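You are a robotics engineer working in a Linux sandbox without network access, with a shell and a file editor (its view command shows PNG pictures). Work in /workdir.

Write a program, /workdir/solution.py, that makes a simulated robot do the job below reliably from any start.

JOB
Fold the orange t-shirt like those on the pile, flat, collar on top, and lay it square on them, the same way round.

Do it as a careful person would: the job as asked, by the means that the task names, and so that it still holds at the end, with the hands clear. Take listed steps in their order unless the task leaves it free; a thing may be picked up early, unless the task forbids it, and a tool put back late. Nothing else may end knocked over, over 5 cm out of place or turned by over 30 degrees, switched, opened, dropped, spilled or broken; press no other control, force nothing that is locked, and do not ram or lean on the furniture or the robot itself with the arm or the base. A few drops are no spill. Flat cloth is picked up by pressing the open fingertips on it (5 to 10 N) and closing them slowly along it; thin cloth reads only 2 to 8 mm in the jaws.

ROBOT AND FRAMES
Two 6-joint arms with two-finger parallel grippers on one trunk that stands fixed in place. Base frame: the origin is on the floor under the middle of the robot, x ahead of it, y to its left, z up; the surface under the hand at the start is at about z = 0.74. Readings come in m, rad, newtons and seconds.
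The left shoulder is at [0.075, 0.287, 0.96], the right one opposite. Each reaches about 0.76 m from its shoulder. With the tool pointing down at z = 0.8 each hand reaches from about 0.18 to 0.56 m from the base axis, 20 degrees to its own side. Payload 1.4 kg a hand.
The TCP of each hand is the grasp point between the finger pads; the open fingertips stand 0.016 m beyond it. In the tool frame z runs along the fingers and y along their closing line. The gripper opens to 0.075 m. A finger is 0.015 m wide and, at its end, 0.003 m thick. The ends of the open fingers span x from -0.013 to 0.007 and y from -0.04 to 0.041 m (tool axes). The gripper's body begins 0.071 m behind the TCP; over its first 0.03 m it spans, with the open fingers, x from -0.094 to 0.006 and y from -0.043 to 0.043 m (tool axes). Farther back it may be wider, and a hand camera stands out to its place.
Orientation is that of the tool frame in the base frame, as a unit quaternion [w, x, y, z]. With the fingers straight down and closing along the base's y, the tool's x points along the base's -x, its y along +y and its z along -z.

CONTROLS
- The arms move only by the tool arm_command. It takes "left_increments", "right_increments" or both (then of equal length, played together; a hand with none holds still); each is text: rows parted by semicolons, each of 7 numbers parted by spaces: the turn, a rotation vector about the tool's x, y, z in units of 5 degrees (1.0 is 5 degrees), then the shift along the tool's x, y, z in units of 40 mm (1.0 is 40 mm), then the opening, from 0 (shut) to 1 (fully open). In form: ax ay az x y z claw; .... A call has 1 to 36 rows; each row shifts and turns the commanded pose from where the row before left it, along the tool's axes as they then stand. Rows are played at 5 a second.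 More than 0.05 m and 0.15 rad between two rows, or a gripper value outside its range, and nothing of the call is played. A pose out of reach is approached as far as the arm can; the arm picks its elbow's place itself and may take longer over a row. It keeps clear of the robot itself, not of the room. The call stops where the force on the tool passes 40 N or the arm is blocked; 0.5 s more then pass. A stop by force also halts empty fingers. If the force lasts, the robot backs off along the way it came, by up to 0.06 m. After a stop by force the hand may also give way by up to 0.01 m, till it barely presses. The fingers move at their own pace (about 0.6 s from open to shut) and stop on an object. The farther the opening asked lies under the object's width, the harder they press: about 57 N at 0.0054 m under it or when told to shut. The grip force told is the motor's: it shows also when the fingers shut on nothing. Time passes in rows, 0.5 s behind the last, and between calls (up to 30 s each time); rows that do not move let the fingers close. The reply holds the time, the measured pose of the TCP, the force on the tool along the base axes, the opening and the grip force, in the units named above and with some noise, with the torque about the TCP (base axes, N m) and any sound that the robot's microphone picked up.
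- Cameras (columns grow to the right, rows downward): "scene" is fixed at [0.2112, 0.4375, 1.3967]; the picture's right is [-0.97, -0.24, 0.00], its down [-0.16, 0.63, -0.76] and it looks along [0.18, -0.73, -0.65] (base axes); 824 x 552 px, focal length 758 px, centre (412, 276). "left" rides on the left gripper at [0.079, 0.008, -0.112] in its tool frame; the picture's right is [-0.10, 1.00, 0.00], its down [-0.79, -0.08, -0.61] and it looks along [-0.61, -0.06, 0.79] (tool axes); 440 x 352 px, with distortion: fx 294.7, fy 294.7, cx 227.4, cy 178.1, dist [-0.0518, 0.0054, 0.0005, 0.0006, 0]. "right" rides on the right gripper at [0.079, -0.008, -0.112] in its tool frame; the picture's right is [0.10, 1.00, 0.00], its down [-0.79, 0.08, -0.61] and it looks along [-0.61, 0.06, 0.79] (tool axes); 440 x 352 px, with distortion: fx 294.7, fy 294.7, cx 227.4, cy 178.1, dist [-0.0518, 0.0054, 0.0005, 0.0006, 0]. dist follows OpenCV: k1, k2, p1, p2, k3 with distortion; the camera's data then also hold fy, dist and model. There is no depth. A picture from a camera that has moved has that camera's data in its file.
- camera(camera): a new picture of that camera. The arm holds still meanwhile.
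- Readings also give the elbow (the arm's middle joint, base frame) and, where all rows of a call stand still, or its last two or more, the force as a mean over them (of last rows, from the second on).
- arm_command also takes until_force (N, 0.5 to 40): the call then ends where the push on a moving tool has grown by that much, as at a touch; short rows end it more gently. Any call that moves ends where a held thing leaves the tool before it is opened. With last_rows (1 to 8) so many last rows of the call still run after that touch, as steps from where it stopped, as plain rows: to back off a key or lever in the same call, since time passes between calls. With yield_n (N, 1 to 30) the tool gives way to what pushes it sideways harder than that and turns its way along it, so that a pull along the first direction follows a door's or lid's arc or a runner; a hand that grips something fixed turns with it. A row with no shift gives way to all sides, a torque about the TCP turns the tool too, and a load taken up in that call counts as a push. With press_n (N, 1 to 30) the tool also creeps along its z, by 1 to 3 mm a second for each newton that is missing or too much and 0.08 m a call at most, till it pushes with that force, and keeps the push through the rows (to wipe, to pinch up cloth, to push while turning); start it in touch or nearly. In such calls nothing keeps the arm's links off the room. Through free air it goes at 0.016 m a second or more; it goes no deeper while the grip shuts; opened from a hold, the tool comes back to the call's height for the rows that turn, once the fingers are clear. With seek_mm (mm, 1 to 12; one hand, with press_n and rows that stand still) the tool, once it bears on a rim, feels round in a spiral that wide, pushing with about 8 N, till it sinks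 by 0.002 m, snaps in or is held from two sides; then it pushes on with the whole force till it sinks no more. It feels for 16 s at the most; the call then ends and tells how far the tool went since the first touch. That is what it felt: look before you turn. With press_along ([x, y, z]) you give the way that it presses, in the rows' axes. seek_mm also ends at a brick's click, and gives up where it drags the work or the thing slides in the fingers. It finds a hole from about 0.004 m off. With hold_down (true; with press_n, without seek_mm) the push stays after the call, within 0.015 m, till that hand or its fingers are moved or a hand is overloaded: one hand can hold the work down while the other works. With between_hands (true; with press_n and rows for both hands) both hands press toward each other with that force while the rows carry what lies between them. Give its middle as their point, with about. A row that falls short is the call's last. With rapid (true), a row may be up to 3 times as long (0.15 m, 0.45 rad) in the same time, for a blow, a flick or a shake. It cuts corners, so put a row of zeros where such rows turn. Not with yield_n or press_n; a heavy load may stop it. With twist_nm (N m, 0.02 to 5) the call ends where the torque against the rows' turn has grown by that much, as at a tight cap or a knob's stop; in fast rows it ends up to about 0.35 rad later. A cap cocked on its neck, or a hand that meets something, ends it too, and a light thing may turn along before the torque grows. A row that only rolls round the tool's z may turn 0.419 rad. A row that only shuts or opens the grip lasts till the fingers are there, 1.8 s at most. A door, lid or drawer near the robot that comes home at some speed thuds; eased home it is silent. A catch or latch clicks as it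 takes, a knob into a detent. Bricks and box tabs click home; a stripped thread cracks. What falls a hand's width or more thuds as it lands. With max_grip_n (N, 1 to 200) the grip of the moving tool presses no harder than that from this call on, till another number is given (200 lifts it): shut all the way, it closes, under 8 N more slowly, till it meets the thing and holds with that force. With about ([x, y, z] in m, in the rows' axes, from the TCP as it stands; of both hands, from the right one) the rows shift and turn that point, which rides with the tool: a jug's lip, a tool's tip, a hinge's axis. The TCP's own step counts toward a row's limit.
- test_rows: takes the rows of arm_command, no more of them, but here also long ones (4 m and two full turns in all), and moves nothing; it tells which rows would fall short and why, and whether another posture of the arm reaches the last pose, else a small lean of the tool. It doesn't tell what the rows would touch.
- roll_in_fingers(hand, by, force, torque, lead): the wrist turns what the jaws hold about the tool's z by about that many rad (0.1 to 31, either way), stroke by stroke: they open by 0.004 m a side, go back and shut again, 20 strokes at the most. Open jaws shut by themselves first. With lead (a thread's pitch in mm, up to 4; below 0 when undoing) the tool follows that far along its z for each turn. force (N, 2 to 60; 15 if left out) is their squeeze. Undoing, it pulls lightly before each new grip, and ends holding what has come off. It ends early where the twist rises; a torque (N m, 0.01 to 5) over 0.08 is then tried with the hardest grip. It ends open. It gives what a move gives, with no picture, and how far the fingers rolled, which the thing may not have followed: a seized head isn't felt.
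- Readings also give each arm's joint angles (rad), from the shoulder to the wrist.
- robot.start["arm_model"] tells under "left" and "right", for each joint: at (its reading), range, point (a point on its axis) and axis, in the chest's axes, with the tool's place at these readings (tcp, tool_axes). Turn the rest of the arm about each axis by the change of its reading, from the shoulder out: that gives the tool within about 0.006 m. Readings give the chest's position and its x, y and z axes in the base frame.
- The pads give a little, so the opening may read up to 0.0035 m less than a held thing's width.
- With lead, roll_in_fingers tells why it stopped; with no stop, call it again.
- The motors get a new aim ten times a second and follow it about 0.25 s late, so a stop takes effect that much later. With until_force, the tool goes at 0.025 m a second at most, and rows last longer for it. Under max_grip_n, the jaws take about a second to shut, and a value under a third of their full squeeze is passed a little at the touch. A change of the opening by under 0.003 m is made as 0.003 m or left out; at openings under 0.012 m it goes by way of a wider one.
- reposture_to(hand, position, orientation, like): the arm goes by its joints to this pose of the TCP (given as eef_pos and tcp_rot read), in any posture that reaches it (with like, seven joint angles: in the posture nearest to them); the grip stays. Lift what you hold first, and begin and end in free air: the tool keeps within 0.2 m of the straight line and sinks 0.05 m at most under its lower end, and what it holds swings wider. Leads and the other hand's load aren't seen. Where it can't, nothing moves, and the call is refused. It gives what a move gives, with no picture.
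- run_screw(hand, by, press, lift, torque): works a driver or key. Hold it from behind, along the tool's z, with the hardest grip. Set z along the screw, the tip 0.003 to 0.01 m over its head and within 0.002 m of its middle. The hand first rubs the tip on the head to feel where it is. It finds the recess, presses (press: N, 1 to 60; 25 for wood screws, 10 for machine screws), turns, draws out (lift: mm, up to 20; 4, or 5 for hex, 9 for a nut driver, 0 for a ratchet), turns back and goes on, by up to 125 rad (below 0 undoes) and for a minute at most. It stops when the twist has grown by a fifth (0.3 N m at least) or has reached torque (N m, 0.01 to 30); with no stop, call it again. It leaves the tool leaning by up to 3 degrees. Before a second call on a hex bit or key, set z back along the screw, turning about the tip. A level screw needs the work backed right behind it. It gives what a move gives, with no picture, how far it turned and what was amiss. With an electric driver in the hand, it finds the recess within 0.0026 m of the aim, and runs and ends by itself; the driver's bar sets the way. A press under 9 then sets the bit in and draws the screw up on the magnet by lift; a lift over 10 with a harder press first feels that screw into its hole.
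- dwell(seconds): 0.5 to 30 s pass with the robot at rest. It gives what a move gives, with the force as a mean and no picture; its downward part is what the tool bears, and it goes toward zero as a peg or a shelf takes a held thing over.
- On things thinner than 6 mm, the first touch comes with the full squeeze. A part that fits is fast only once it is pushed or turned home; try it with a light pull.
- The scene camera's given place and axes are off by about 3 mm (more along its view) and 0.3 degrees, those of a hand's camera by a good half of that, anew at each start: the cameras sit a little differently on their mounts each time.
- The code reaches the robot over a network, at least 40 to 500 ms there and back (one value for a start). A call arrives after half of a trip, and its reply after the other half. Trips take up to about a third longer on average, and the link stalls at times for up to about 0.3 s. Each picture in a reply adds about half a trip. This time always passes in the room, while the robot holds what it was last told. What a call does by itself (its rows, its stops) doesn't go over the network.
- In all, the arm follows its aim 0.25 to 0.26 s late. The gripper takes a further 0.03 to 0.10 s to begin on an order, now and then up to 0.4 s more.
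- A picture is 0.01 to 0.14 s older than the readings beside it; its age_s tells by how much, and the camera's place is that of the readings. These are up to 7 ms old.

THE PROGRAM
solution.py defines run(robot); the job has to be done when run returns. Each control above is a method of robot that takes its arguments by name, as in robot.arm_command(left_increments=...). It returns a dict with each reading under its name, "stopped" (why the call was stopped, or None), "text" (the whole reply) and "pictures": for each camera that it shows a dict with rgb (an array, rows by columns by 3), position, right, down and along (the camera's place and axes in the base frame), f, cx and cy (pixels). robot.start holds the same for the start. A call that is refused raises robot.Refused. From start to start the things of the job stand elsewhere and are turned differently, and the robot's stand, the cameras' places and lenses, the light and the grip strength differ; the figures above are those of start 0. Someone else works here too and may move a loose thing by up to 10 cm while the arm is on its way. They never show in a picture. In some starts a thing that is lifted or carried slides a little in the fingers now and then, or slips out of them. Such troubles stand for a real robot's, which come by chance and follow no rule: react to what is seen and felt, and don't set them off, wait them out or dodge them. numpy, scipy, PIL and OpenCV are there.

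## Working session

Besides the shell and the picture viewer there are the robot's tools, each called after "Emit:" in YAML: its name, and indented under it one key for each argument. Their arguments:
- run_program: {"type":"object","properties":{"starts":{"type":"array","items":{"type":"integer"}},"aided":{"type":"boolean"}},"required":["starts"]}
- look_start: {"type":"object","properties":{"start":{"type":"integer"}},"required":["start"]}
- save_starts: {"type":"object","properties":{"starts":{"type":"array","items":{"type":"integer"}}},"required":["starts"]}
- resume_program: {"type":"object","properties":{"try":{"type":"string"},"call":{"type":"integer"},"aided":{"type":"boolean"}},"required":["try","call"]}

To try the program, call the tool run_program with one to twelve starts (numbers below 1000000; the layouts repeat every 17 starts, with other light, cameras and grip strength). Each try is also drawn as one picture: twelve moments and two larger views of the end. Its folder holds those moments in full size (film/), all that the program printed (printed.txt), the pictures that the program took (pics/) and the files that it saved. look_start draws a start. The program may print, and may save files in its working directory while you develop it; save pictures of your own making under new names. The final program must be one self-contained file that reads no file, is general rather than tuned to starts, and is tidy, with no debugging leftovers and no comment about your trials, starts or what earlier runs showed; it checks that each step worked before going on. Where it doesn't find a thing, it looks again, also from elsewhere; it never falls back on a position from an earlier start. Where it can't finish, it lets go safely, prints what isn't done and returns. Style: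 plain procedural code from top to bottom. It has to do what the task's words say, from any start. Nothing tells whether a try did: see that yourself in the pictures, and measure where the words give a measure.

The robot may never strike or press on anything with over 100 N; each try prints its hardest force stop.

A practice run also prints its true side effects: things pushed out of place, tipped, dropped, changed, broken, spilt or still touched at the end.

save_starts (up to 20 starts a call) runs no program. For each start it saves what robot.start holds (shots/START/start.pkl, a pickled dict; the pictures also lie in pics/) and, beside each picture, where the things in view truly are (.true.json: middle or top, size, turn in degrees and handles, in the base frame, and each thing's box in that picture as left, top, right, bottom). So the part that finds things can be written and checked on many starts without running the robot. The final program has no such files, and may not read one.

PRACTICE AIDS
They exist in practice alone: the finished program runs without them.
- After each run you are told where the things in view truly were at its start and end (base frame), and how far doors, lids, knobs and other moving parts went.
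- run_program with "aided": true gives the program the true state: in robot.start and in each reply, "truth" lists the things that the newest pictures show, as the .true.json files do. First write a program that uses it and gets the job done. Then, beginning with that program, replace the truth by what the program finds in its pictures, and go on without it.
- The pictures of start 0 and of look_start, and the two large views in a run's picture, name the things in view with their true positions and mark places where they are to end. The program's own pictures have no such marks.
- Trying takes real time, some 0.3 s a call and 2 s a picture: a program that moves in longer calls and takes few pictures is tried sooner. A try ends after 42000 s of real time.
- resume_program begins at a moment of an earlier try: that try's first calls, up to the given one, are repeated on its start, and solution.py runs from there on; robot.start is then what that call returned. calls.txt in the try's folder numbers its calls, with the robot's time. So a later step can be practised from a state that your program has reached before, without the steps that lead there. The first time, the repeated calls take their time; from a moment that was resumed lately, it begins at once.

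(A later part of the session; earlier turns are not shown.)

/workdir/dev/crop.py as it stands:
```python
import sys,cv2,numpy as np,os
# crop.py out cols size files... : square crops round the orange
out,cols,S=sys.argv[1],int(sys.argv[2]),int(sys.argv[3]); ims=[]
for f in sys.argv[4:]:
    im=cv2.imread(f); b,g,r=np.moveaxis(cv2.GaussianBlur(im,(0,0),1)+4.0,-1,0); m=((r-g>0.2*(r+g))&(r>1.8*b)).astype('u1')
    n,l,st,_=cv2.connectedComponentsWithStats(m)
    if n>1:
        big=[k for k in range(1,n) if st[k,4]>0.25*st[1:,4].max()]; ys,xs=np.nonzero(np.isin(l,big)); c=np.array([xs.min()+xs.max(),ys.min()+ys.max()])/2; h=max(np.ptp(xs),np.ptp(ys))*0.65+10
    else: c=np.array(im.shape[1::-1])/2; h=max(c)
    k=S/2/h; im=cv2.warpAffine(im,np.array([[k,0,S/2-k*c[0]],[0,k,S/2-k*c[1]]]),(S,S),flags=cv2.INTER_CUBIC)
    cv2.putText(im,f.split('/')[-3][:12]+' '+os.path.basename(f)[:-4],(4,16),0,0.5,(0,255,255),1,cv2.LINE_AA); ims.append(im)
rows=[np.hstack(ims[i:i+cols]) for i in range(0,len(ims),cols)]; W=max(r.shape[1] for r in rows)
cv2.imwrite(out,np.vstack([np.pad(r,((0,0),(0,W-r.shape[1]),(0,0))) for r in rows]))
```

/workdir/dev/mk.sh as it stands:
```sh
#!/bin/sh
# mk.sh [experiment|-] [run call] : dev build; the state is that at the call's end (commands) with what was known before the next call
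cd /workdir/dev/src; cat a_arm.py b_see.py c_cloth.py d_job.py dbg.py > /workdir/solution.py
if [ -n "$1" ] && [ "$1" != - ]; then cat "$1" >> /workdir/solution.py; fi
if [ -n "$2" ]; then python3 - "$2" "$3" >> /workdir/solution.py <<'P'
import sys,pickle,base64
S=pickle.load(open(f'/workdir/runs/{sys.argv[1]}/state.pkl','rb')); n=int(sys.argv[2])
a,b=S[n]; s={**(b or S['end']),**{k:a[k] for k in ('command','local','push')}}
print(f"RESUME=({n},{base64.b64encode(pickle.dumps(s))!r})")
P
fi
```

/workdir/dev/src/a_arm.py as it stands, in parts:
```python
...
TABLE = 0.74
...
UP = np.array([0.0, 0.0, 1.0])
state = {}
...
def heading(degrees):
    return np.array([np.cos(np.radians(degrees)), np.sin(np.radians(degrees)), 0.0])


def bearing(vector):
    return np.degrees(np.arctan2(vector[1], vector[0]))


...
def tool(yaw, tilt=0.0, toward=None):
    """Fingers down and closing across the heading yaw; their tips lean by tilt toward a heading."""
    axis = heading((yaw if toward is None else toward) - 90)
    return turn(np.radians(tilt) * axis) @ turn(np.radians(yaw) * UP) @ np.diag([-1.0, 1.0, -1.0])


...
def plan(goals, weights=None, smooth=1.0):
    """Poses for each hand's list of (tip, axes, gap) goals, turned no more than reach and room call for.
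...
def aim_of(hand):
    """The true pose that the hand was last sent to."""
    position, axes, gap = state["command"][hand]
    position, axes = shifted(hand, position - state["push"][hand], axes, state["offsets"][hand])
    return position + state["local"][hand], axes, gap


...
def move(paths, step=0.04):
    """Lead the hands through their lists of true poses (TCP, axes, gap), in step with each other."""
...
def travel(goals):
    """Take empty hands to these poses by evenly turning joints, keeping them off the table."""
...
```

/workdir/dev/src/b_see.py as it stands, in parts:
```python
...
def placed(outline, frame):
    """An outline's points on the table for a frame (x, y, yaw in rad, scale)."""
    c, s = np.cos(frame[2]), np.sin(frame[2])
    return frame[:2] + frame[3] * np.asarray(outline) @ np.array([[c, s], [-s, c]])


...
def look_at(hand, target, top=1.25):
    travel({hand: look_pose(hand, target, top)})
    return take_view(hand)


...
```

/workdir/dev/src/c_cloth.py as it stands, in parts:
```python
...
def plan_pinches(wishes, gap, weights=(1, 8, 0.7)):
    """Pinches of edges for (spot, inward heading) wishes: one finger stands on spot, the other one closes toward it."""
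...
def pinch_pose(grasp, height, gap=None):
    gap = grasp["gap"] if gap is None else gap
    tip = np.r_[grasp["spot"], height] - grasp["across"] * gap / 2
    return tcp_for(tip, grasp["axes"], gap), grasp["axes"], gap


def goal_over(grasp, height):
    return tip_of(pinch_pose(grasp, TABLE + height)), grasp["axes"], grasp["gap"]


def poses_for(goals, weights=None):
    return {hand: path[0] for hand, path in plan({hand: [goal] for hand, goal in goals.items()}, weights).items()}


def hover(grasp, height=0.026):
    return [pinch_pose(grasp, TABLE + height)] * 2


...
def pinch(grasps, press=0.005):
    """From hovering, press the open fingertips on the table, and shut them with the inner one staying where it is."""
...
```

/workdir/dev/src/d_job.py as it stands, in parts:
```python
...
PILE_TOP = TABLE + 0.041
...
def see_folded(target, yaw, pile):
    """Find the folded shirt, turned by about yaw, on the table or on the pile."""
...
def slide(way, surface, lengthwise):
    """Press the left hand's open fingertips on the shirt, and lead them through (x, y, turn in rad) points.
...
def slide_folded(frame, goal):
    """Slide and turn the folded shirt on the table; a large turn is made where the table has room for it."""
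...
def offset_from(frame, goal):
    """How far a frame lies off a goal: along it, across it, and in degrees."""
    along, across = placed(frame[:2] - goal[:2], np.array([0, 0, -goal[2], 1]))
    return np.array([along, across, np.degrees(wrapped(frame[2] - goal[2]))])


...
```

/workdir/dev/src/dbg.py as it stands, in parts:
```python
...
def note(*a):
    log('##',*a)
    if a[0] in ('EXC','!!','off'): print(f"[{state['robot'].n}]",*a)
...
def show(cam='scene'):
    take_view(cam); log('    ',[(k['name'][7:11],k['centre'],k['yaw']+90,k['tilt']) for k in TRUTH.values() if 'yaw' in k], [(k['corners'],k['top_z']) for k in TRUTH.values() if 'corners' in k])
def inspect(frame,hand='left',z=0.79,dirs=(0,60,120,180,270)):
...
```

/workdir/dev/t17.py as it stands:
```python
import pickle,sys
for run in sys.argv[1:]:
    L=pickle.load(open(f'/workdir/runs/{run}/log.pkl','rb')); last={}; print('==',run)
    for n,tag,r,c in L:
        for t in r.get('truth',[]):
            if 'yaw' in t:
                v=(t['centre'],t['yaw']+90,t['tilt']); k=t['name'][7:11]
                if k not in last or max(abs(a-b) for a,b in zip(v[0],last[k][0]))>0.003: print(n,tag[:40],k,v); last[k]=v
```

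View /tmp/a.png

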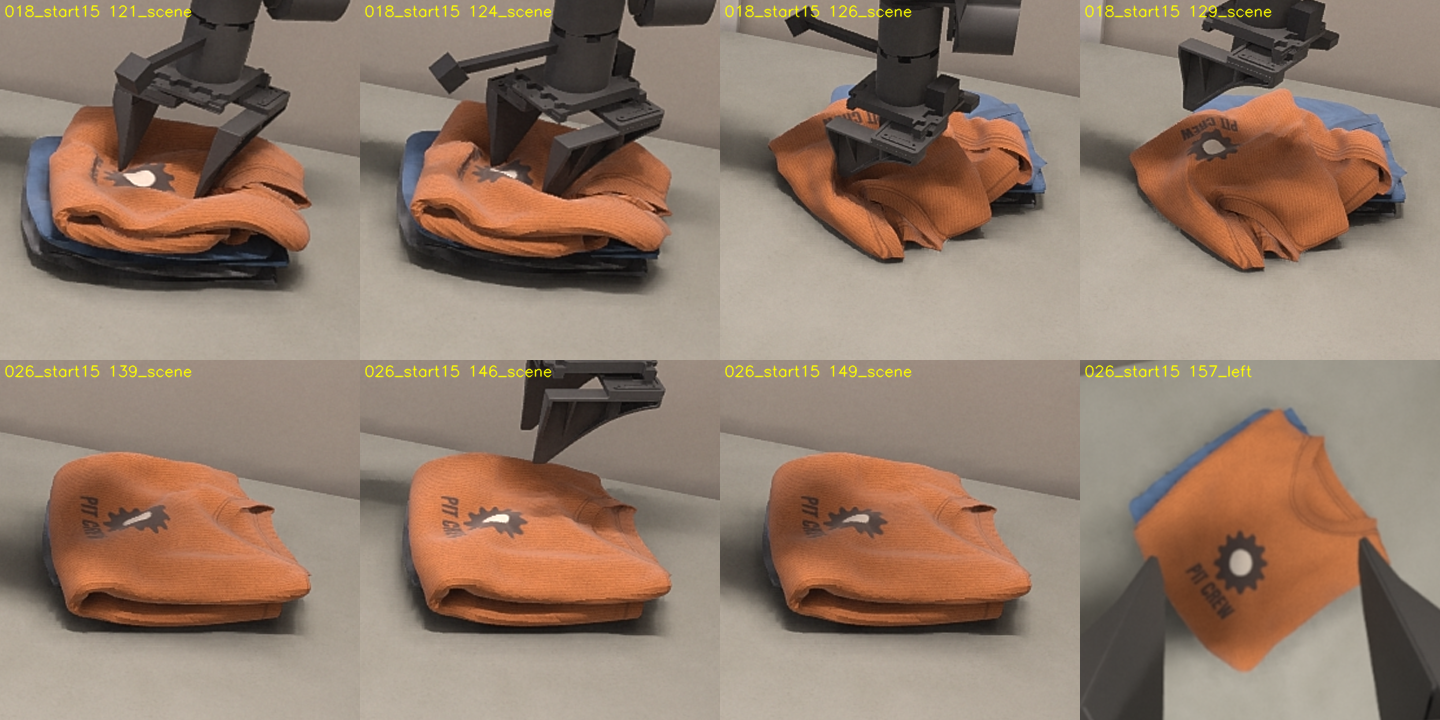

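```bash
cd /workdir/dev; cat > src/x17.py <<'P'
def job():
    pile=state['pile']; frame=state['shirt']['frame']; spot = placed([state['shirt']["outline"][0, 0] + 0.045, 0], frame)
    far = np.linalg.norm(pile["frame"][:2] - spot); onward = (pile["frame"][:2] - spot) / far
    def goal(along, height, gap=0.0):
        return np.r_[pile["frame"][:2] + along * onward, TABLE + height], tool(bearing(onward) - 90), gap
    a=aim_of('left')
    way = [(0.003 - far, 0.04), (0.015 - far, 0.075), (0.045 - far, 0.105), (-0.05, 0.115), (0.05, 0.115),(0.075, 0.09),(0.09, 0.06),(0.09, 0.06)]
    move({'left':[(a[0]+0.02*UP,a[1],0.0)]+plan({'left':[goal(*p) for p in way]})['left']},0.03)
    move(plan({"left": [goal(0.111, height, 0.045) for height in (0.06, 0.065, 0.09, 0.14)]}), 0.03); show()
    for k in range(2):
        slide([np.r_[pile['frame'][:2], share*np.radians(43)] for share in np.linspace(0,1,7)], PILE_TOP-0.011, np.radians(-91+43*k)); show()
        look_at('left',pile['seen at'])
    s=see_folded(pile['seen at'],pile['frame'][2],pile); note('off',offset_from(s['frame'],pile['frame']),s['outline'][2]*2); show()
P
./mk.sh x17.py 035_start14 126
```

```text
(no output)
```

Emit:
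resume_program:
  try: "035_start14"
  call: 126
  aided: true

```text
start 14: the program ran to its end; ended at 322 s after 22 calls; force stops 0; side effects: none; picture: runs/036_start14/film.png
truly, at the start (base frame, m): orange t-shirt middle [0.443, -0.125, 0.742], its own corners (two of the hem, then the upper outer ends) [[0.194, -0.322, 0.742], [0.173, 0.043, 0.743], [0.554, 0.157, 0.743], [0.585, -0.391, 0.743]], the middle of its top edge [0.667, -0.112, 0.742], 100% lying open; folded blue t-shirt middle [0.461, 0.351, 0.771], turned -99.0 degrees; folded grey t-shirt middle [0.462, 0.345, 0.75], turned -100.0 degrees
truly, at the end (base frame, m): orange t-shirt middle [0.459, 0.358, 0.794], its own corners (two of the hem, then the upper outer ends) [[0.515, 0.234, 0.792], [0.437, 0.237, 0.781], [0.498, 0.347, 0.795], [0.449, 0.362, 0.79]], the middle of its top edge [0.498, 0.271, 0.787], 26% lying open; folded blue t-shirt middle [0.461, 0.352, 0.771], turned -98.0 degrees; folded grey t-shirt middle [0.462, 0.345, 0.75], turned -100.0 degrees
[147] off [-0.003  0.    22.633] [0.211 0.217]
```

```bash
cd /workdir/dev; cut -c1-190 ../runs/036_start14/log.txt; python3 crop.py /tmp/a.png 3 400 $(ls ../runs/036_start14/pics/*scene.png | tail -4 | head -3) $(ls ../runs/036_start14/pics/*left.png | tail -3 | head -2)
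```

```text
[127]  t=287.6 w=231 n=21 l tip=[0.465 0.434 0.797] err=[ 2. -2. -6.] F=[-1. -1.  1.] gap=0.0062 gf=28
[128]  t=289.6 w=247 n=5 l tip=[0.469 0.459 0.869] err=[  6.   2. -14.] F=[ 0. -0. -2.] gap=0.0453 gf=0
[129] show camera {'camera': 'scene'} w=248
     [('blue', [0.461, 0.352, 0.771], -8.0, 0), ('grey', [0.462, 0.345, 0.75], -10.0, 0)] [([[0.563, 0.223, 0.788], [0.563, 0.448, 0.794], [0.366, 0.458, 0.794], [0.36, 0.248, 0.801]], 0.817
[130] travel<slide t=293.3 w=250 n=11 l tip=[0.459 0.353 0.871] err=[ -4.   1. -11.] F=[ 3. -0. -0.] gap=0.075 gf=0
[131] slide t=294.8 w=250 n=3 l tip=[0.462 0.352 0.827] err=[-1. -1. -6.] F=[-1.  0.  2.] gap=0.075 gf=0
[132] slide t=296.6 w=261 n=4 l tip=[0.461 0.354 0.784] err=[-3.  0.  4.] F=[-0. -5. 26.] gap=0.075 gf=0
[133] slide t=298.7 w=289 n=6 l tip=[0.453 0.37  0.787] err=[-10.  16.   7.] F=[-4.  4. 17.] gap=0.0747 gf=0
[134] slide t=300.5 w=307 n=4 l tip=[0.473 0.355 0.876] err=[  8.   2. -13.] F=[ 1. -0. -1.] gap=0.075 gf=0
[135] show camera {'camera': 'scene'} w=309
     [('blue', [0.461, 0.352, 0.771], -8.0, 0), ('grey', [0.462, 0.345, 0.75], -10.0, 0)] [([[0.376, 0.231, 0.769], [0.568, 0.228, 0.778], [0.557, 0.463, 0.806], [0.365, 0.457, 0.794]], 0.82
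[136] travel<look_at t=303.8 w=310 n=9 l tip=[0.421 0.358 1.079] err=[  2.   1. -11.] F=[ 1. -1.  2.] gap=0.075 gf=0
[137] look_at camera {'camera': 'left'} w=310
[138] travel<slide t=307.1 w=311 n=9 l tip=[0.464 0.355 0.877] err=[ 1.  3. -7.] F=[-3. -0.  0.] gap=0.075 gf=0
[139] slide t=308.5 w=312 n=3 l tip=[0.463 0.355 0.825] err=[ 0.  3. -9.] F=[0. 0. 2.] gap=0.075 gf=0
[140] slide t=310.2 w=320 n=4 l tip=[0.461 0.352 0.787] err=[-2.  3.  2.] F=[-0.  0. 18.] gap=0.075 gf=0
[141] slide t=312.4 w=351 n=6 l tip=[0.449 0.358 0.785] err=[-14.   9.   2.] F=[-4.  3. 13.] gap=0.0747 gf=0
[142] slide t=314.2 w=372 n=4 l tip=[0.471 0.353 0.877] err=[  7.   4. -15.] F=[ 2.  0. -1.] gap=0.075 gf=0
[143] show camera {'camera': 'scene'} w=373
     [('blue', [0.461, 0.352, 0.771], -8.0, 0), ('grey', [0.462, 0.345, 0.75], -10.0, 0)] [([[0.381, 0.231, 0.765], [0.577, 0.238, 0.79], [0.539, 0.466, 0.793], [0.351, 0.439, 0.798]], 0.83)
[144] travel<look_at t=318.7 w=375 n=14 l tip=[0.419 0.36  1.08 ] err=[ -0.   2. -10.] F=[ 2. -1.  2.] gap=0.075 gf=0
[145] look_at camera {'camera': 'left'} w=375
[146] travel<look_at<see_folded t=320.5 w=376 n=1 l tip=[0.419 0.36  1.081] err=[ -0.   3. -10.] F=[-2.  1. -1.] gap=0.075 gf=0
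[147] look_at<see_folded camera {'camera': 'left'} w=377
## fit folded [0.469 0.348] 13.5 [-0.023  0.009 -0.002] 0.82
## off [-0.003  0.    22.633] [0.211 0.217]
[148] show camera {'camera': 'scene'} w=378
     [('blue', [0.461, 0.352, 0.771], -8.0, 0), ('grey', [0.462, 0.345, 0.75], -10.0, 0)] [([[0.381, 0.231, 0.765], [0.577, 0.238, 0.79], [0.539, 0.466, 0.793], [0.351, 0.439, 0.798]], 0.83)
```

View /tmp/a.png

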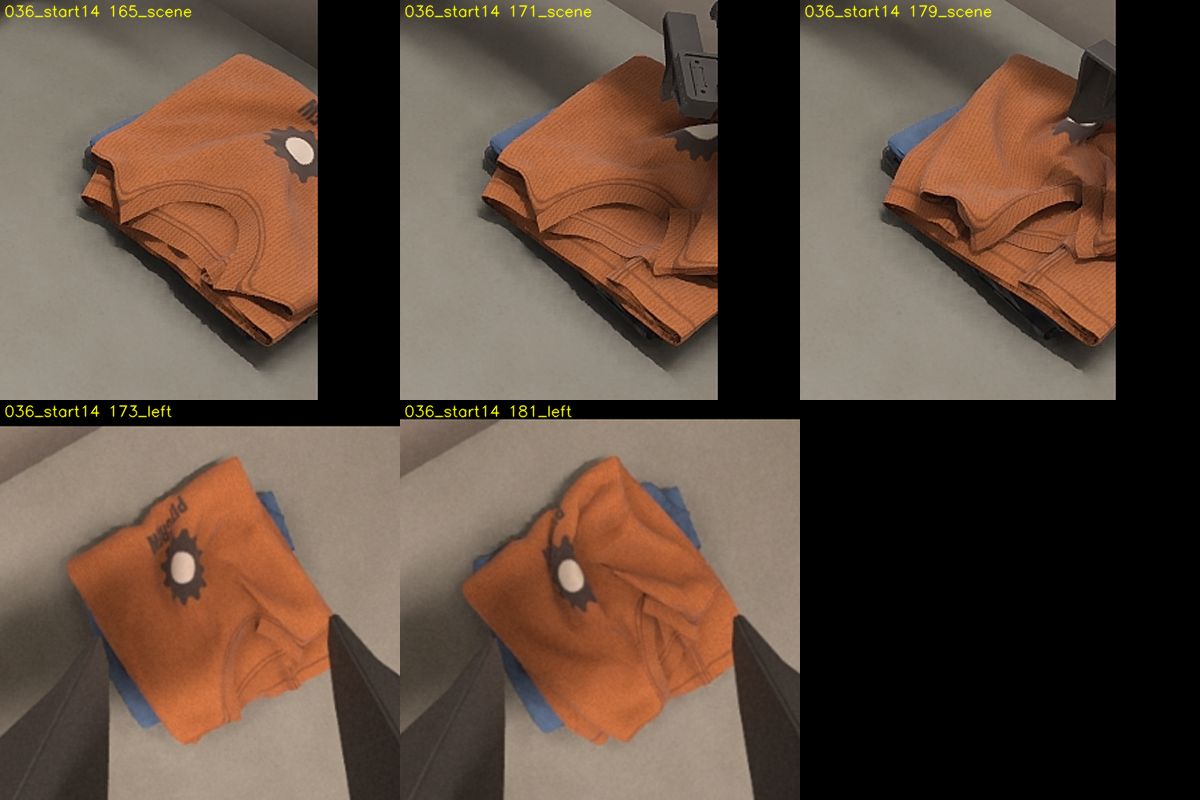

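```bash
cd /workdir/dev; cat > src/x18.py <<'P'
def trial(d,ang,H,pieces=False):
    pile=state['pile']; p,R,_=aim_of('left'); P=pile['frame']; yaw=np.degrees(P[2])
    move({'left':[(p+[0,0.021,z],R,0.045) for z in (0.015,0.02,0.05,0.1)]},0.03)
    s=see_folded(state['shirt']['frame'][:2],state['shirt']['frame'][2],pile)
    t=np.tan(np.radians(ang)); G=np.r_[placed([-0.265*t,-0.265],P),P[2:]]
    for k in range(2):
        slide_folded(s['frame'],G); s=see_folded(G[:2],G[2],pile); o=offset_from(s['frame'],G); note('off',o)
        if (np.abs(o)<[0.015,0.015,4]).all(): break
    frame=s['frame']; w=s['outline'][1,1]-0.042; spot=placed([d,w],frame)
    grasp = plan_pinches({"left": (spot, np.degrees(frame[2]) - 90)}, 0.07)["left"]
    def goal(a,h,gap=0.0): return np.r_[placed([d+t*(a-w),a],P),TABLE+h],tool(yaw),gap
    travel(poses_for({"left": goal_over(grasp, 0.11)})); move({"left": hover(grasp, 0.05)}); pinch({"left": grasp})
    way=[(-0.2,0.045),(-0.19,0.08),(-0.16,H),(-0.1,H),(-0.04,H),(0.04,H),(w+0.008,0.09),(w+0.018,0.06),(w+0.018,0.06)]
    path=[pinch_pose(grasp, TABLE + 0.015, 0.0)] + plan({"left": [goal(*point) for point in way]})["left"]
    for a,b in (((0,4),(4,5),(5,6),(6,10)) if pieces else ((0,10),)):
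        move({'left':path[a:b]},0.03); show()
    tip,axes,_=goal(w+0.018,0.06)
    move(plan({"left": [(tip+0.021*heading(yaw+90)+h*UP,axes,0.045) for h in (0,0.005,0.03,0.08)]}), 0.03)
    s=see_folded(pile['seen at'],pile['frame'][2],pile); note('off',offset_from(s['frame'],pile['frame']),s['outline'][2]*2); show()
    inspect(pile['frame'],dirs=(60,))
def job(): trial(0.05,22,0.11,True)
P
./mk.sh x18.py 031_start14 109
```

```text
(no output)
```

Emit:
resume_program:
  try: "031_start14"
  call: 109
  aided: true

```text
start 14: the program ran to its end; ended at 318 s after 36 calls; force stops 0; side effects: none; picture: runs/037_start14/film.png
truly, at the start (base frame, m): orange t-shirt middle [0.443, -0.125, 0.742], its own corners (two of the hem, then the upper outer ends) [[0.194, -0.322, 0.742], [0.173, 0.043, 0.743], [0.554, 0.157, 0.743], [0.585, -0.391, 0.743]], the middle of its top edge [0.667, -0.112, 0.742], 100% lying open; folded blue t-shirt middle [0.461, 0.351, 0.771], turned -99.0 degrees; folded grey t-shirt middle [0.462, 0.345, 0.75], turned -100.0 degrees
truly, at the end (base frame, m): orange t-shirt middle [0.486, 0.338, 0.794], its own corners (two of the hem, then the upper outer ends) [[0.604, 0.386, 0.787], [0.591, 0.291, 0.778], [0.526, 0.37, 0.801], [0.475, 0.33, 0.789]], the middle of its top edge [0.598, 0.351, 0.776], 26% lying open; folded blue t-shirt middle [0.461, 0.353, 0.771], turned -98.0 degrees; folded grey t-shirt middle [0.462, 0.345, 0.75], turned -100.0 degrees
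[119] off [ 0.022 -0.002 -0.363]
[126] off [ 0.019 -0.002 -1.217]
[141] off [ 0.025 -0.004  7.884] [0.229 0.22 ]
```

```bash
cd /workdir/dev; cut -c1-250 ../runs/037_start14/log.txt | tail -32; python3 crop.py /tmp/a.png 4 380 $(ls ../runs/037_start14/pics/*scene.png | tail -5) $(ls ../runs/037_start14/pics/*left.png | tail -3)
```

```text
[125] travel<look_at<see_folded t=282.0 w=135 n=14 l tip=[0.276 0.16  1.044] err=[ -1.   7. -12.] F=[ 2. -0.  2.] gap=0.075 gf=0
[126] look_at<see_folded<trial camera {'camera': 'left'} w=135
## fit folded [0.343 0.097] -10.3 [-0.007  0.004 -0.003] 0.93
## off [ 0.019 -0.002 -1.217]
   pinch left [0.403 0.151] change 0 lean -0.0 tilt 0.0
[127] travel<trial t=286.5 w=137 n=14 l tip=[0.4   0.194 0.846] err=[-4.  1. -7.] F=[-4.  1.  0.] gap=0.0699 gf=0
[128] trial t=288.0 w=138 n=3 l tip=[0.402 0.194 0.789] err=[-2.  1. -3.] F=[-0.  0.  1.] gap=0.0699 gf=0
[129] pinch<trial t=289.6 w=144 n=3 l tip=[0.401 0.193 0.744] err=[-5.  1.  2.] F=[ 0.  2. 16.] gap=0.0697 gf=0
   touch left 0.8 0.004
[130] pinch<trial t=292.3 w=176 n=9 l tip=[0.394 0.164 0.744] err=[-5.  6.  6.] F=[ 1.  3. 29.] gap=0.0071 gf=35
[131] trial t=294.6 w=202 n=7 l tip=[0.404 0.202 0.842] err=[  4.  -0. -11.] F=[-0.  0. -1.] gap=0.0067 gf=32
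[132] show<trial camera {'camera': 'scene'} w=208
     [('blue', [0.461, 0.351, 0.771], -9.0, 0), ('grey', [0.462, 0.345, 0.75], -10.0, 0)] [([[0.479, 0.069, 0.745], [0.469, 0.227, 0.83], [0.325, 0.27, 0.772], [0.251, 0.077, 0.758]], 0.876)]
[133] trial t=296.8 w=227 n=3 l tip=[0.435 0.256 0.845] err=[ 2. -1. -8.] F=[-3.  0. -2.] gap=0.0067 gf=32
[134] show<trial camera {'camera': 'scene'} w=233
     [('blue', [0.461, 0.351, 0.771], -9.0, 0), ('grey', [0.462, 0.345, 0.75], -10.0, 0)] [([[0.297, 0.108, 0.757], [0.522, 0.134, 0.744], [0.502, 0.283, 0.832], [0.336, 0.281, 0.782]], 0.88)]
[135] trial t=298.9 w=252 n=3 l tip=[0.471 0.312 0.845] err=[ 5.  0. -9.] F=[-4. -0.  0.] gap=0.0067 gf=32
[136] show<trial camera {'camera': 'scene'} w=257
     [('blue', [0.461, 0.351, 0.771], -9.0, 0), ('grey', [0.462, 0.345, 0.75], -10.0, 0)] [([[0.324, 0.157, 0.754], [0.547, 0.17, 0.752], [0.543, 0.322, 0.848], [0.346, 0.315, 0.793]], 0.88)]
[137] trial t=301.9 w=287 n=8 l tip=[0.531 0.42  0.798] err=[-1. -2. -6.] F=[-6. -2.  0.] gap=0.0067 gf=33
[138] show<trial camera {'camera': 'scene'} w=294
     [('blue', [0.461, 0.353, 0.771], -8.0, 0), ('grey', [0.462, 0.345, 0.75], -10.0, 0)] [([[0.588, 0.236, 0.791], [0.602, 0.426, 0.802], [0.398, 0.417, 0.799], [0.369, 0.241, 0.789]], 0.834)]
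[139] trial t=304.5 w=316 n=5 l tip=[0.54  0.443 0.87 ] err=[  4.   1. -13.] F=[ 0. -1. -2.] gap=0.0446 gf=0
[140] travel<look_at<see_folded t=308.2 w=319 n=14 l tip=[0.421 0.36  1.08 ] err=[  2.   2. -11.] F=[2. 0. 2.] gap=0.0747 gf=0
[141] look_at<see_folded<trial camera {'camera': 'left'} w=319
## fit folded [0.496 0.339] -1.2 [-0.005  0.012  0.   ] 0.62
## off [ 0.025 -0.004  7.884] [0.229 0.22 ]
[142] show<trial camera {'camera': 'scene'} w=320
     [('blue', [0.461, 0.353, 0.771], -8.0, 0), ('grey', [0.462, 0.345, 0.75], -10.0, 0)] [([[0.588, 0.235, 0.79], [0.602, 0.435, 0.785], [0.396, 0.416, 0.8], [0.369, 0.241, 0.786]], 0.832)]
[143] travel<inspect<trial t=313.6 w=322 n=15 l tip=[0.42  0.356 0.974] err=[-1.  5. -8.] F=[-3. -0. -1.] gap=0.0747 gf=0
[144] travel<inspect<trial t=317.2 w=324 n=14 l tip=[0.495 0.411 0.839] err=[ 2. -0. -9.] F=[-5. -1.  0.] gap=0.0747 gf=0
[145] inspect<trial camera {'camera': 'left'} w=324
```

View /tmp/a.png

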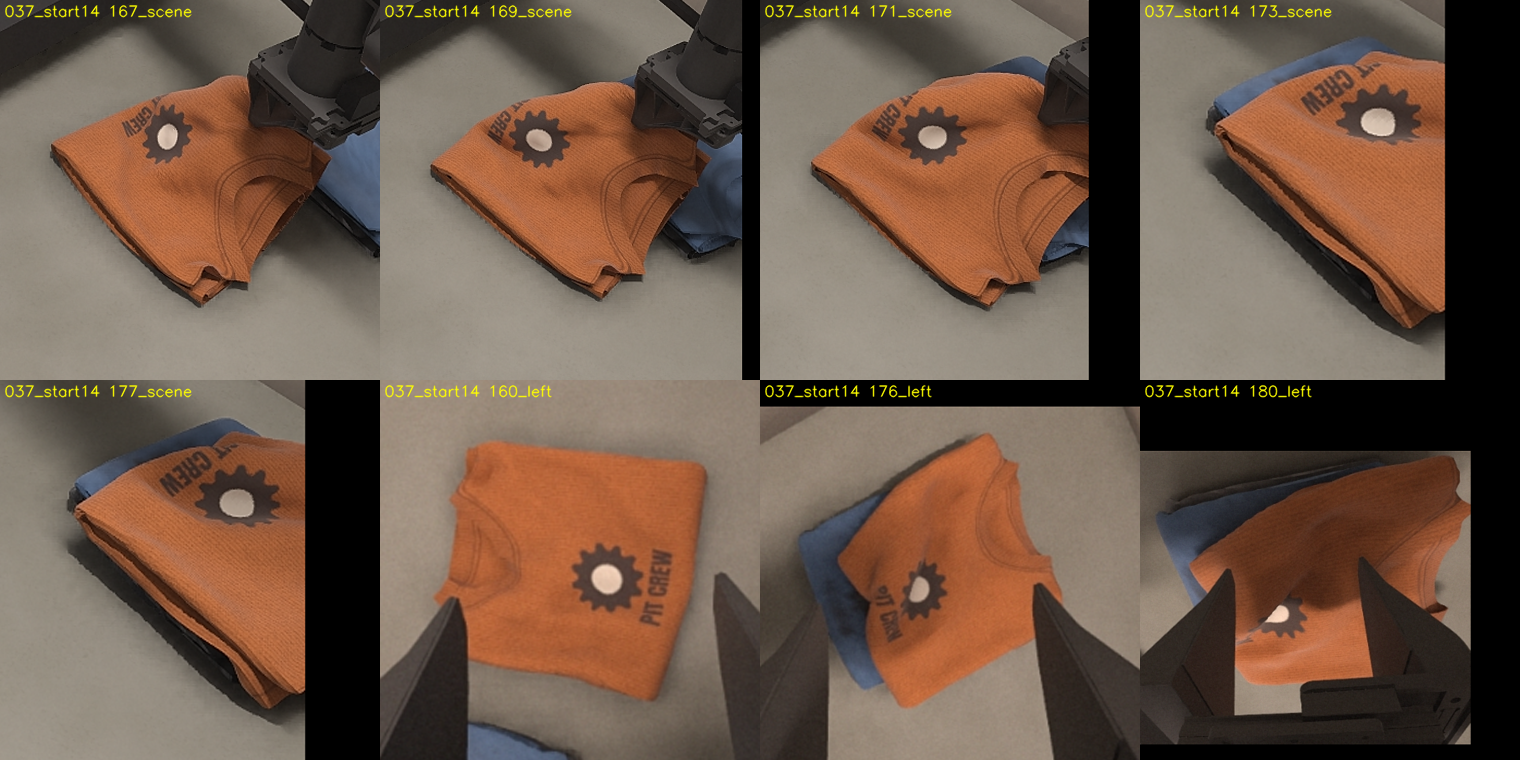

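```bash
cd /workdir/dev; cat > src/x18.py <<'P'
def trial(d,ang,H,T,bite=0.042,pieces=False):
    pile=state['pile']; p,R,_=aim_of('left'); P=pile['frame']; yaw=np.degrees(P[2])
    move({'left':[(p+[0,0.021,z],R,0.045) for z in (0.015,0.02,0.05,0.1)]},0.03)
    s=see_folded(state['shirt']['frame'][:2],state['shirt']['frame'][2],pile)
    t=np.tan(np.radians(ang))
    frame=s['frame']; w=s['outline'][1,1]-bite; spot=placed([d,w],frame)
    grasp = plan_pinches({"left": (spot, np.degrees(frame[2]) - 90)}, 0.07)["left"]
    def goal(a,h,f=0.0): return np.r_[placed([d-0.005+t*(a-w),a],P),TABLE+h],tool(yaw,T*f),0.0
    travel(poses_for({"left": goal_over(grasp, 0.11)})); move({"left": hover(grasp, 0.05)}); pinch({"left": grasp})
    way=[(-0.2,0.045,0.4),(-0.2,0.08,0.8),(-0.175,H,1),(-0.11,H,1),(-0.05,H,1),(0.035,H,0.7),(w+0.008,0.09,0.3),(w+0.018,0.06,0),(w+0.018,0.06,0)]
    path=[pinch_pose(grasp, TABLE + 0.015, 0.0)] + plan({"left": [goal(*point) for point in way]})["left"]
    for a,b in (((0,4),(4,5),(5,6),(6,10)) if pieces else ((0,10),)):
        move({'left':path[a:b]},0.03); show()
    tip,axes,_=goal(w+0.018,0.06)
    move(plan({"left": [(tip+0.021*heading(yaw+90)+h*UP,axes,0.045) for h in (0,0.005,0.03,0.08)]}), 0.03)
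    s=see_folded(pile['seen at'],pile['frame'][2],pile); note('off',offset_from(s['frame'],pile['frame']),s['outline'][2]*2); show()
    inspect(pile['frame'],dirs=(60,))
def job(): trial(0.015,5,0.12,25,pieces=True)
P
./mk.sh x18.py 031_start14 109
```

```text
(no output)
```

Emit:
resume_program:
  try: "031_start14"
  call: 109
  aided: true

```text
start 14: the program ran to its end; ended at 289 s after 22 calls; force stops 0; side effects: none; picture: runs/038_start14/film.png
truly, at the start (base frame, m): orange t-shirt middle [0.443, -0.125, 0.742], its own corners (two of the hem, then the upper outer ends) [[0.194, -0.322, 0.742], [0.173, 0.043, 0.743], [0.554, 0.157, 0.743], [0.585, -0.391, 0.743]], the middle of its top edge [0.667, -0.112, 0.742], 100% lying open; folded blue t-shirt middle [0.461, 0.351, 0.771], turned -99.0 degrees; folded grey t-shirt middle [0.462, 0.345, 0.75], turned -100.0 degrees
truly, at the end (base frame, m): orange t-shirt middle [0.488, 0.347, 0.791], its own corners (two of the hem, then the upper outer ends) [[0.582, 0.398, 0.779], [0.595, 0.298, 0.777], [0.532, 0.371, 0.796], [0.483, 0.337, 0.787]], the middle of its top edge [0.591, 0.353, 0.776], 26% lying open; folded blue t-shirt middle [0.462, 0.37, 0.771], turned -91.0 degrees; folded grey t-shirt middle [0.462, 0.351, 0.75], turned -98.0 degrees
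[127] off [0.027 0.003 8.809] [0.225 0.214]
```

```bash
cd /workdir/dev; python3 t17.py 038_start14; cut -c1-250 ../runs/038_start14/log.txt | tail -26; python3 crop.py /tmp/a.png 4 380 $(ls ../runs/038_start14/pics/*scene.png | tail -5) $(ls ../runs/038_start14/pics/*left.png | tail -3)
```

```text
== 038_start14
110 trial blue ([0.461, 0.351, 0.771], -9.0, 0)
110 trial grey ([0.462, 0.345, 0.75], -10.0, 0)
123 trial blue ([0.462, 0.37, 0.771], -1.0, 0)
123 trial grey ([0.462, 0.351, 0.75], -8.0, 0)
[114] trial t=258.9 w=50 n=3 l tip=[0.437 0.179 0.788] err=[-2.  0. -5.] F=[-1.  0.  1.] gap=0.0699 gf=0
[115] pinch<trial t=260.5 w=56 n=3 l tip=[0.436 0.179 0.744] err=[-5.  1.  1.] F=[-2.  0. 12.] gap=0.0697 gf=0
   touch left 1.2 0.004
[116] pinch<trial t=263.2 w=87 n=9 l tip=[0.43  0.149 0.744] err=[-5.  6.  6.] F=[ 0.  3. 21.] gap=0.0067 gf=36
[117] trial t=265.5 w=123 n=7 l tip=[0.424 0.184 0.852] err=[-4.  1. -8.] F=[ 2. -1.  0.] gap=0.0064 gf=36
[118] show<trial camera {'camera': 'scene'} w=129
     [('blue', [0.461, 0.351, 0.771], -9.0, 0), ('grey', [0.462, 0.345, 0.75], -10.0, 0)] [([[0.543, 0.061, 0.746], [0.498, 0.223, 0.839], [0.352, 0.25, 0.819], [0.315, 0.065, 0.758]], 0.902)]
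[119] trial t=267.5 w=152 n=3 l tip=[0.437 0.248 0.851] err=[-5.  2. -9.] F=[-2. -0.  1.] gap=0.0064 gf=35
[120] show<trial camera {'camera': 'scene'} w=158
     [('blue', [0.461, 0.351, 0.771], -9.0, 0), ('grey', [0.462, 0.345, 0.75], -10.0, 0)] [([[0.563, 0.132, 0.756], [0.506, 0.292, 0.837], [0.363, 0.312, 0.819], [0.337, 0.124, 0.758]], 0.902)]
[121] trial t=269.3 w=179 n=2 l tip=[0.456 0.306 0.855] err=[-0.  4. -5.] F=[-2. -0.  0.] gap=0.0064 gf=36
[122] show<trial camera {'camera': 'scene'} w=185
     [('blue', [0.461, 0.351, 0.771], -9.0, 0), ('grey', [0.462, 0.345, 0.75], -10.0, 0)] [([[0.359, 0.159, 0.756], [0.585, 0.182, 0.751], [0.519, 0.347, 0.833], [0.37, 0.354, 0.814]], 0.906)]
[123] trial t=272.4 w=221 n=8 l tip=[0.495 0.425 0.797] err=[ 7. -3. -8.] F=[-4. -2.  2.] gap=0.0064 gf=36
[124] show<trial camera {'camera': 'scene'} w=226
     [('blue', [0.462, 0.37, 0.771], -1.0, 0), ('grey', [0.462, 0.351, 0.75], -8.0, 0)] [([[0.589, 0.242, 0.788], [0.583, 0.445, 0.819], [0.402, 0.455, 0.794], [0.375, 0.246, 0.788]], 0.829)]
[125] trial t=275.2 w=248 n=5 l tip=[0.492 0.45  0.873] err=[  2.   1. -11.] F=[-1. -1. -1.] gap=0.0453 gf=0
[126] travel<look_at<see_folded t=278.9 w=249 n=14 l tip=[0.419 0.362 1.08 ] err=[  0.   4. -11.] F=[2. 0. 1.] gap=0.075 gf=0
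[127] look_at<see_folded<trial camera {'camera': 'left'} w=250
## fit folded [0.499 0.345] -0.3 [-0.009  0.006 -0.001] 0.76
## off [0.027 0.003 8.809] [0.225 0.214]
[128] show<trial camera {'camera': 'scene'} w=251
     [('blue', [0.462, 0.37, 0.771], -1.0, 0), ('grey', [0.462, 0.351, 0.75], -8.0, 0)] [([[0.374, 0.246, 0.784], [0.589, 0.241, 0.786], [0.59, 0.454, 0.807], [0.396, 0.454, 0.805]], 0.824)]
[129] travel<inspect<trial t=284.2 w=253 n=15 l tip=[0.419 0.358 0.974] err=[-1.  7. -7.] F=[ 1. -0.  1.] gap=0.075 gf=0
[130] travel<inspect<trial t=287.9 w=254 n=14 l tip=[0.495 0.411 0.838] err=[  2.  -0. -10.] F=[-4. -1.  1.] gap=0.075 gf=0
[131] inspect<trial camera {'camera': 'left'} w=255
```

View /tmp/a.png

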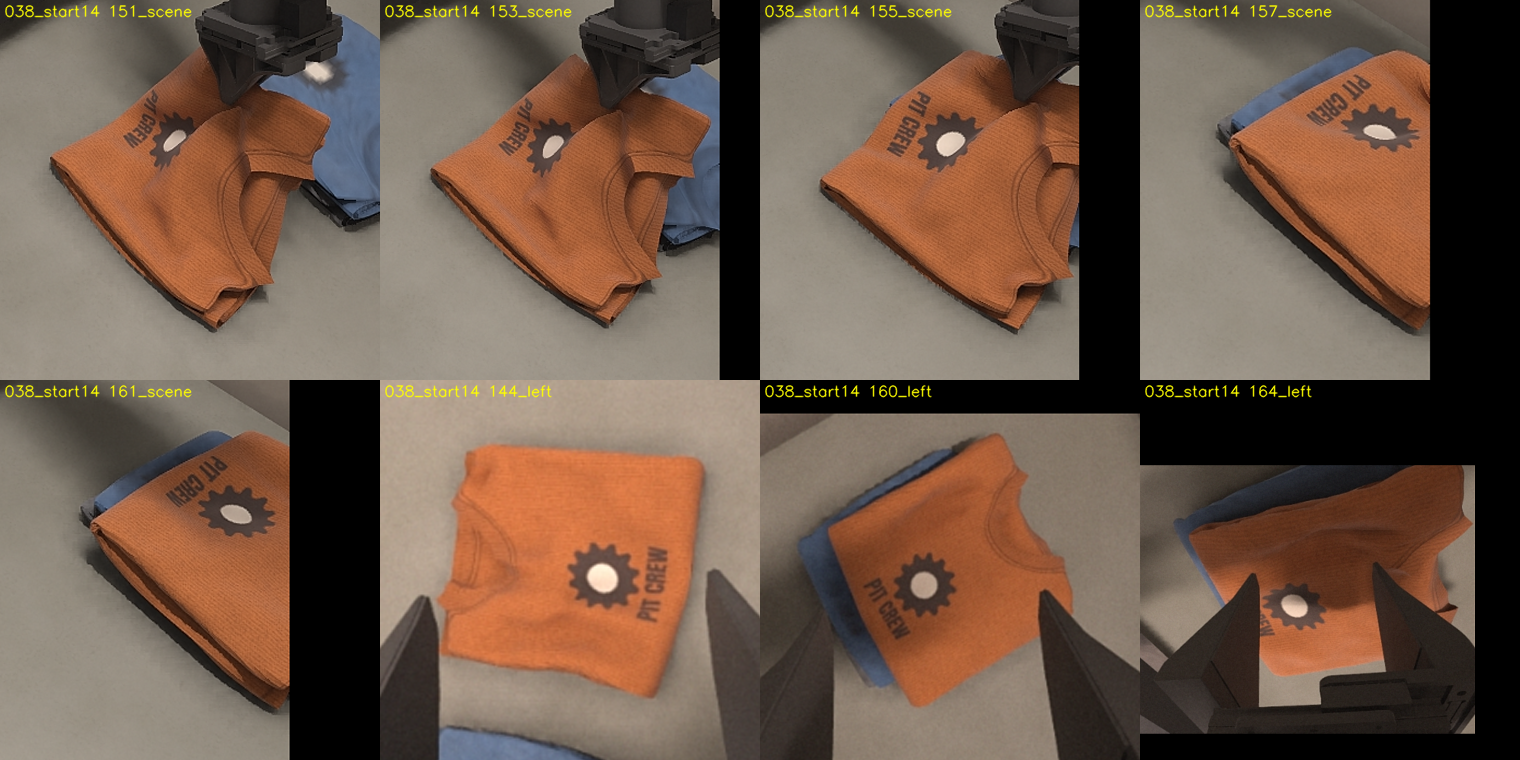

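```bash
cd /workdir/dev; cat > src/x18.py <<'P'
def job():
    pile=state['pile']; P=pile['frame']; yaw=np.degrees(P[2]); a=aim_of('left'); w=0.062; H=0.125; T=8
    def goal(a,h,f=0.0): return np.r_[placed([-0.015,a],P),TABLE+h],tool(yaw,T*f),0.0
    way=[(-0.2,0.045,0.4),(-0.2,0.08,0.8),(-0.175,H,1),(-0.14,H,1),(-0.05,H,1),(0.0,H,1),(0.04,H,0.7),(w+0.008,0.09,0.3),(w+0.018,0.06,0),(w+0.018,0.06,0)]
    path=[(a[0]+0.024*UP,a[1],0.0)] + plan({"left": [goal(*point) for point in way]})["left"]
    move({'left':path[:5]},0.025); show()
    for k in range(5,8): move({'left':path[k:k+1]},0.005); show()
    move({'left':path[8:]},0.008); show()
    tip,axes,_=goal(w+0.018,0.06)
    move(plan({"left": [(tip+0.021*heading(yaw+90)+h*UP,axes,0.045) for h in (0,0.005,0.03,0.08)]}), 0.03)
    s=see_folded(pile['seen at'],pile['frame'][2],pile); note('off',offset_from(s['frame'],pile['frame']),s['outline'][2]*2); show()
    inspect(pile['frame'],dirs=(60,))
P
./mk.sh x18.py 031_start14 109
```

```text
(no output)
```

Emit:
resume_program:
  try: "031_start14"
  call: 109
  aided: true

```text
start 14: the program ran to its end; ended at 281 s after 17 calls; force stops 0; side effects: none; picture: runs/039_start14/film.png
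truly, at the start (base frame, m): orange t-shirt middle [0.443, -0.125, 0.742], its own corners (two of the hem, then the upper outer ends) [[0.194, -0.322, 0.742], [0.173, 0.043, 0.743], [0.554, 0.157, 0.743], [0.585, -0.391, 0.743]], the middle of its top edge [0.667, -0.112, 0.742], 100% lying open; folded blue t-shirt middle [0.461, 0.351, 0.771], turned -99.0 degrees; folded grey t-shirt middle [0.462, 0.345, 0.75], turned -100.0 degrees
truly, at the end (base frame, m): orange t-shirt middle [0.462, 0.345, 0.794], its own corners (two of the hem, then the upper outer ends) [[0.56, 0.364, 0.783], [0.562, 0.284, 0.795], [0.506, 0.366, 0.805], [0.451, 0.335, 0.787]], the middle of its top edge [0.561, 0.329, 0.784], 27% lying open; folded blue t-shirt middle [0.461, 0.351, 0.771], turned -99.0 degrees; folded grey t-shirt middle [0.462, 0.345, 0.75], turned -100.0 degrees
[122] off [-0.001 -0.006 -2.324] [0.214 0.218]
```

```bash
cd /workdir/dev; cut -c1-250 ../runs/039_start14/log.txt | tail -26; python3 crop.py /tmp/a.png 4 380 $(ls ../runs/039_start14/pics/*scene.png | tail -6) $(ls ../runs/039_start14/pics/*left.png | tail -2)
```

```text
[110]  t=249.8 w=57 n=10 l tip=[0.428 0.217 0.858] err=[  1.   2. -10.] F=[ 2. -1. -1.] gap=0.0085 gf=32
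[111] show camera {'camera': 'scene'} w=61
     [('blue', [0.461, 0.351, 0.771], -9.0, 0), ('grey', [0.462, 0.345, 0.75], -10.0, 0)] [([[0.547, 0.089, 0.756], [0.517, 0.265, 0.807], [0.366, 0.274, 0.858], [0.323, 0.113, 0.756]], 0.898)]
[112]  t=254.8 w=105 n=18 l tip=[0.441 0.305 0.861] err=[ 1.  2. -7.] F=[-3. -1. -1.] gap=0.0085 gf=33
[113] show camera {'camera': 'scene'} w=109
     [('blue', [0.461, 0.351, 0.771], -9.0, 0), ('grey', [0.462, 0.345, 0.75], -10.0, 0)] [([[0.559, 0.164, 0.754], [0.545, 0.325, 0.862], [0.374, 0.357, 0.859], [0.336, 0.183, 0.752]], 0.902)]
[114]  t=258.3 w=136 n=10 l tip=[0.448 0.352 0.861] err=[ 0.  1. -7.] F=[-4. -1. -1.] gap=0.0085 gf=32
[115] show camera {'camera': 'scene'} w=140
     [('blue', [0.461, 0.351, 0.771], -9.0, 0), ('grey', [0.462, 0.345, 0.75], -10.0, 0)] [([[0.564, 0.199, 0.746], [0.551, 0.37, 0.859], [0.378, 0.401, 0.854], [0.339, 0.217, 0.753]], 0.902)]
[116]  t=261.3 w=167 n=8 l tip=[0.455 0.389 0.86 ] err=[ 1. -0. -9.] F=[-4. -1. -0.] gap=0.0085 gf=32
[117] show camera {'camera': 'scene'} w=173
     [('blue', [0.461, 0.351, 0.771], -9.0, 0), ('grey', [0.462, 0.345, 0.75], -10.0, 0)] [([[0.545, 0.207, 0.787], [0.558, 0.405, 0.852], [0.386, 0.439, 0.853], [0.337, 0.246, 0.787]], 0.899)]
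[118]  t=265.1 w=208 n=11 l tip=[0.461 0.424 0.797] err=[ 1. -4. -8.] F=[-3. -2.  1.] gap=0.0085 gf=32
[119] show camera {'camera': 'scene'} w=213
     [('blue', [0.461, 0.351, 0.771], -9.0, 0), ('grey', [0.462, 0.345, 0.75], -10.0, 0)] [([[0.56, 0.224, 0.783], [0.579, 0.421, 0.813], [0.389, 0.469, 0.793], [0.336, 0.263, 0.788]], 0.831)]
[120]  t=267.5 w=232 n=5 l tip=[0.468 0.449 0.869] err=[  5.   1. -16.] F=[ 0.  0. -1.] gap=0.0455 gf=0
[121] travel<look_at<see_folded t=271.3 w=234 n=14 l tip=[0.419 0.361 1.078] err=[ -1.   4. -12.] F=[ 3. -1.  1.] gap=0.075 gf=0
[122] look_at<see_folded camera {'camera': 'left'} w=235
## fit folded [0.47  0.342] -11.4 [-0.02  0.01 -0.  ] 0.91
## off [-0.001 -0.006 -2.324] [0.214 0.218]
[123] show camera {'camera': 'scene'} w=236
     [('blue', [0.461, 0.351, 0.771], -9.0, 0), ('grey', [0.462, 0.345, 0.75], -10.0, 0)] [([[0.56, 0.223, 0.782], [0.582, 0.42, 0.809], [0.385, 0.47, 0.784], [0.337, 0.26, 0.798]], 0.825)]
[124] travel<inspect t=276.5 w=238 n=15 l tip=[0.417 0.357 0.975] err=[-4.  6. -7.] F=[ 1. -0.  2.] gap=0.075 gf=0
[125] travel<inspect t=280.2 w=239 n=14 l tip=[0.496 0.412 0.84 ] err=[ 3.  1. -7.] F=[-3.  0.  1.] gap=0.075 gf=0
[126] inspect camera {'camera': 'left'} w=240
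```

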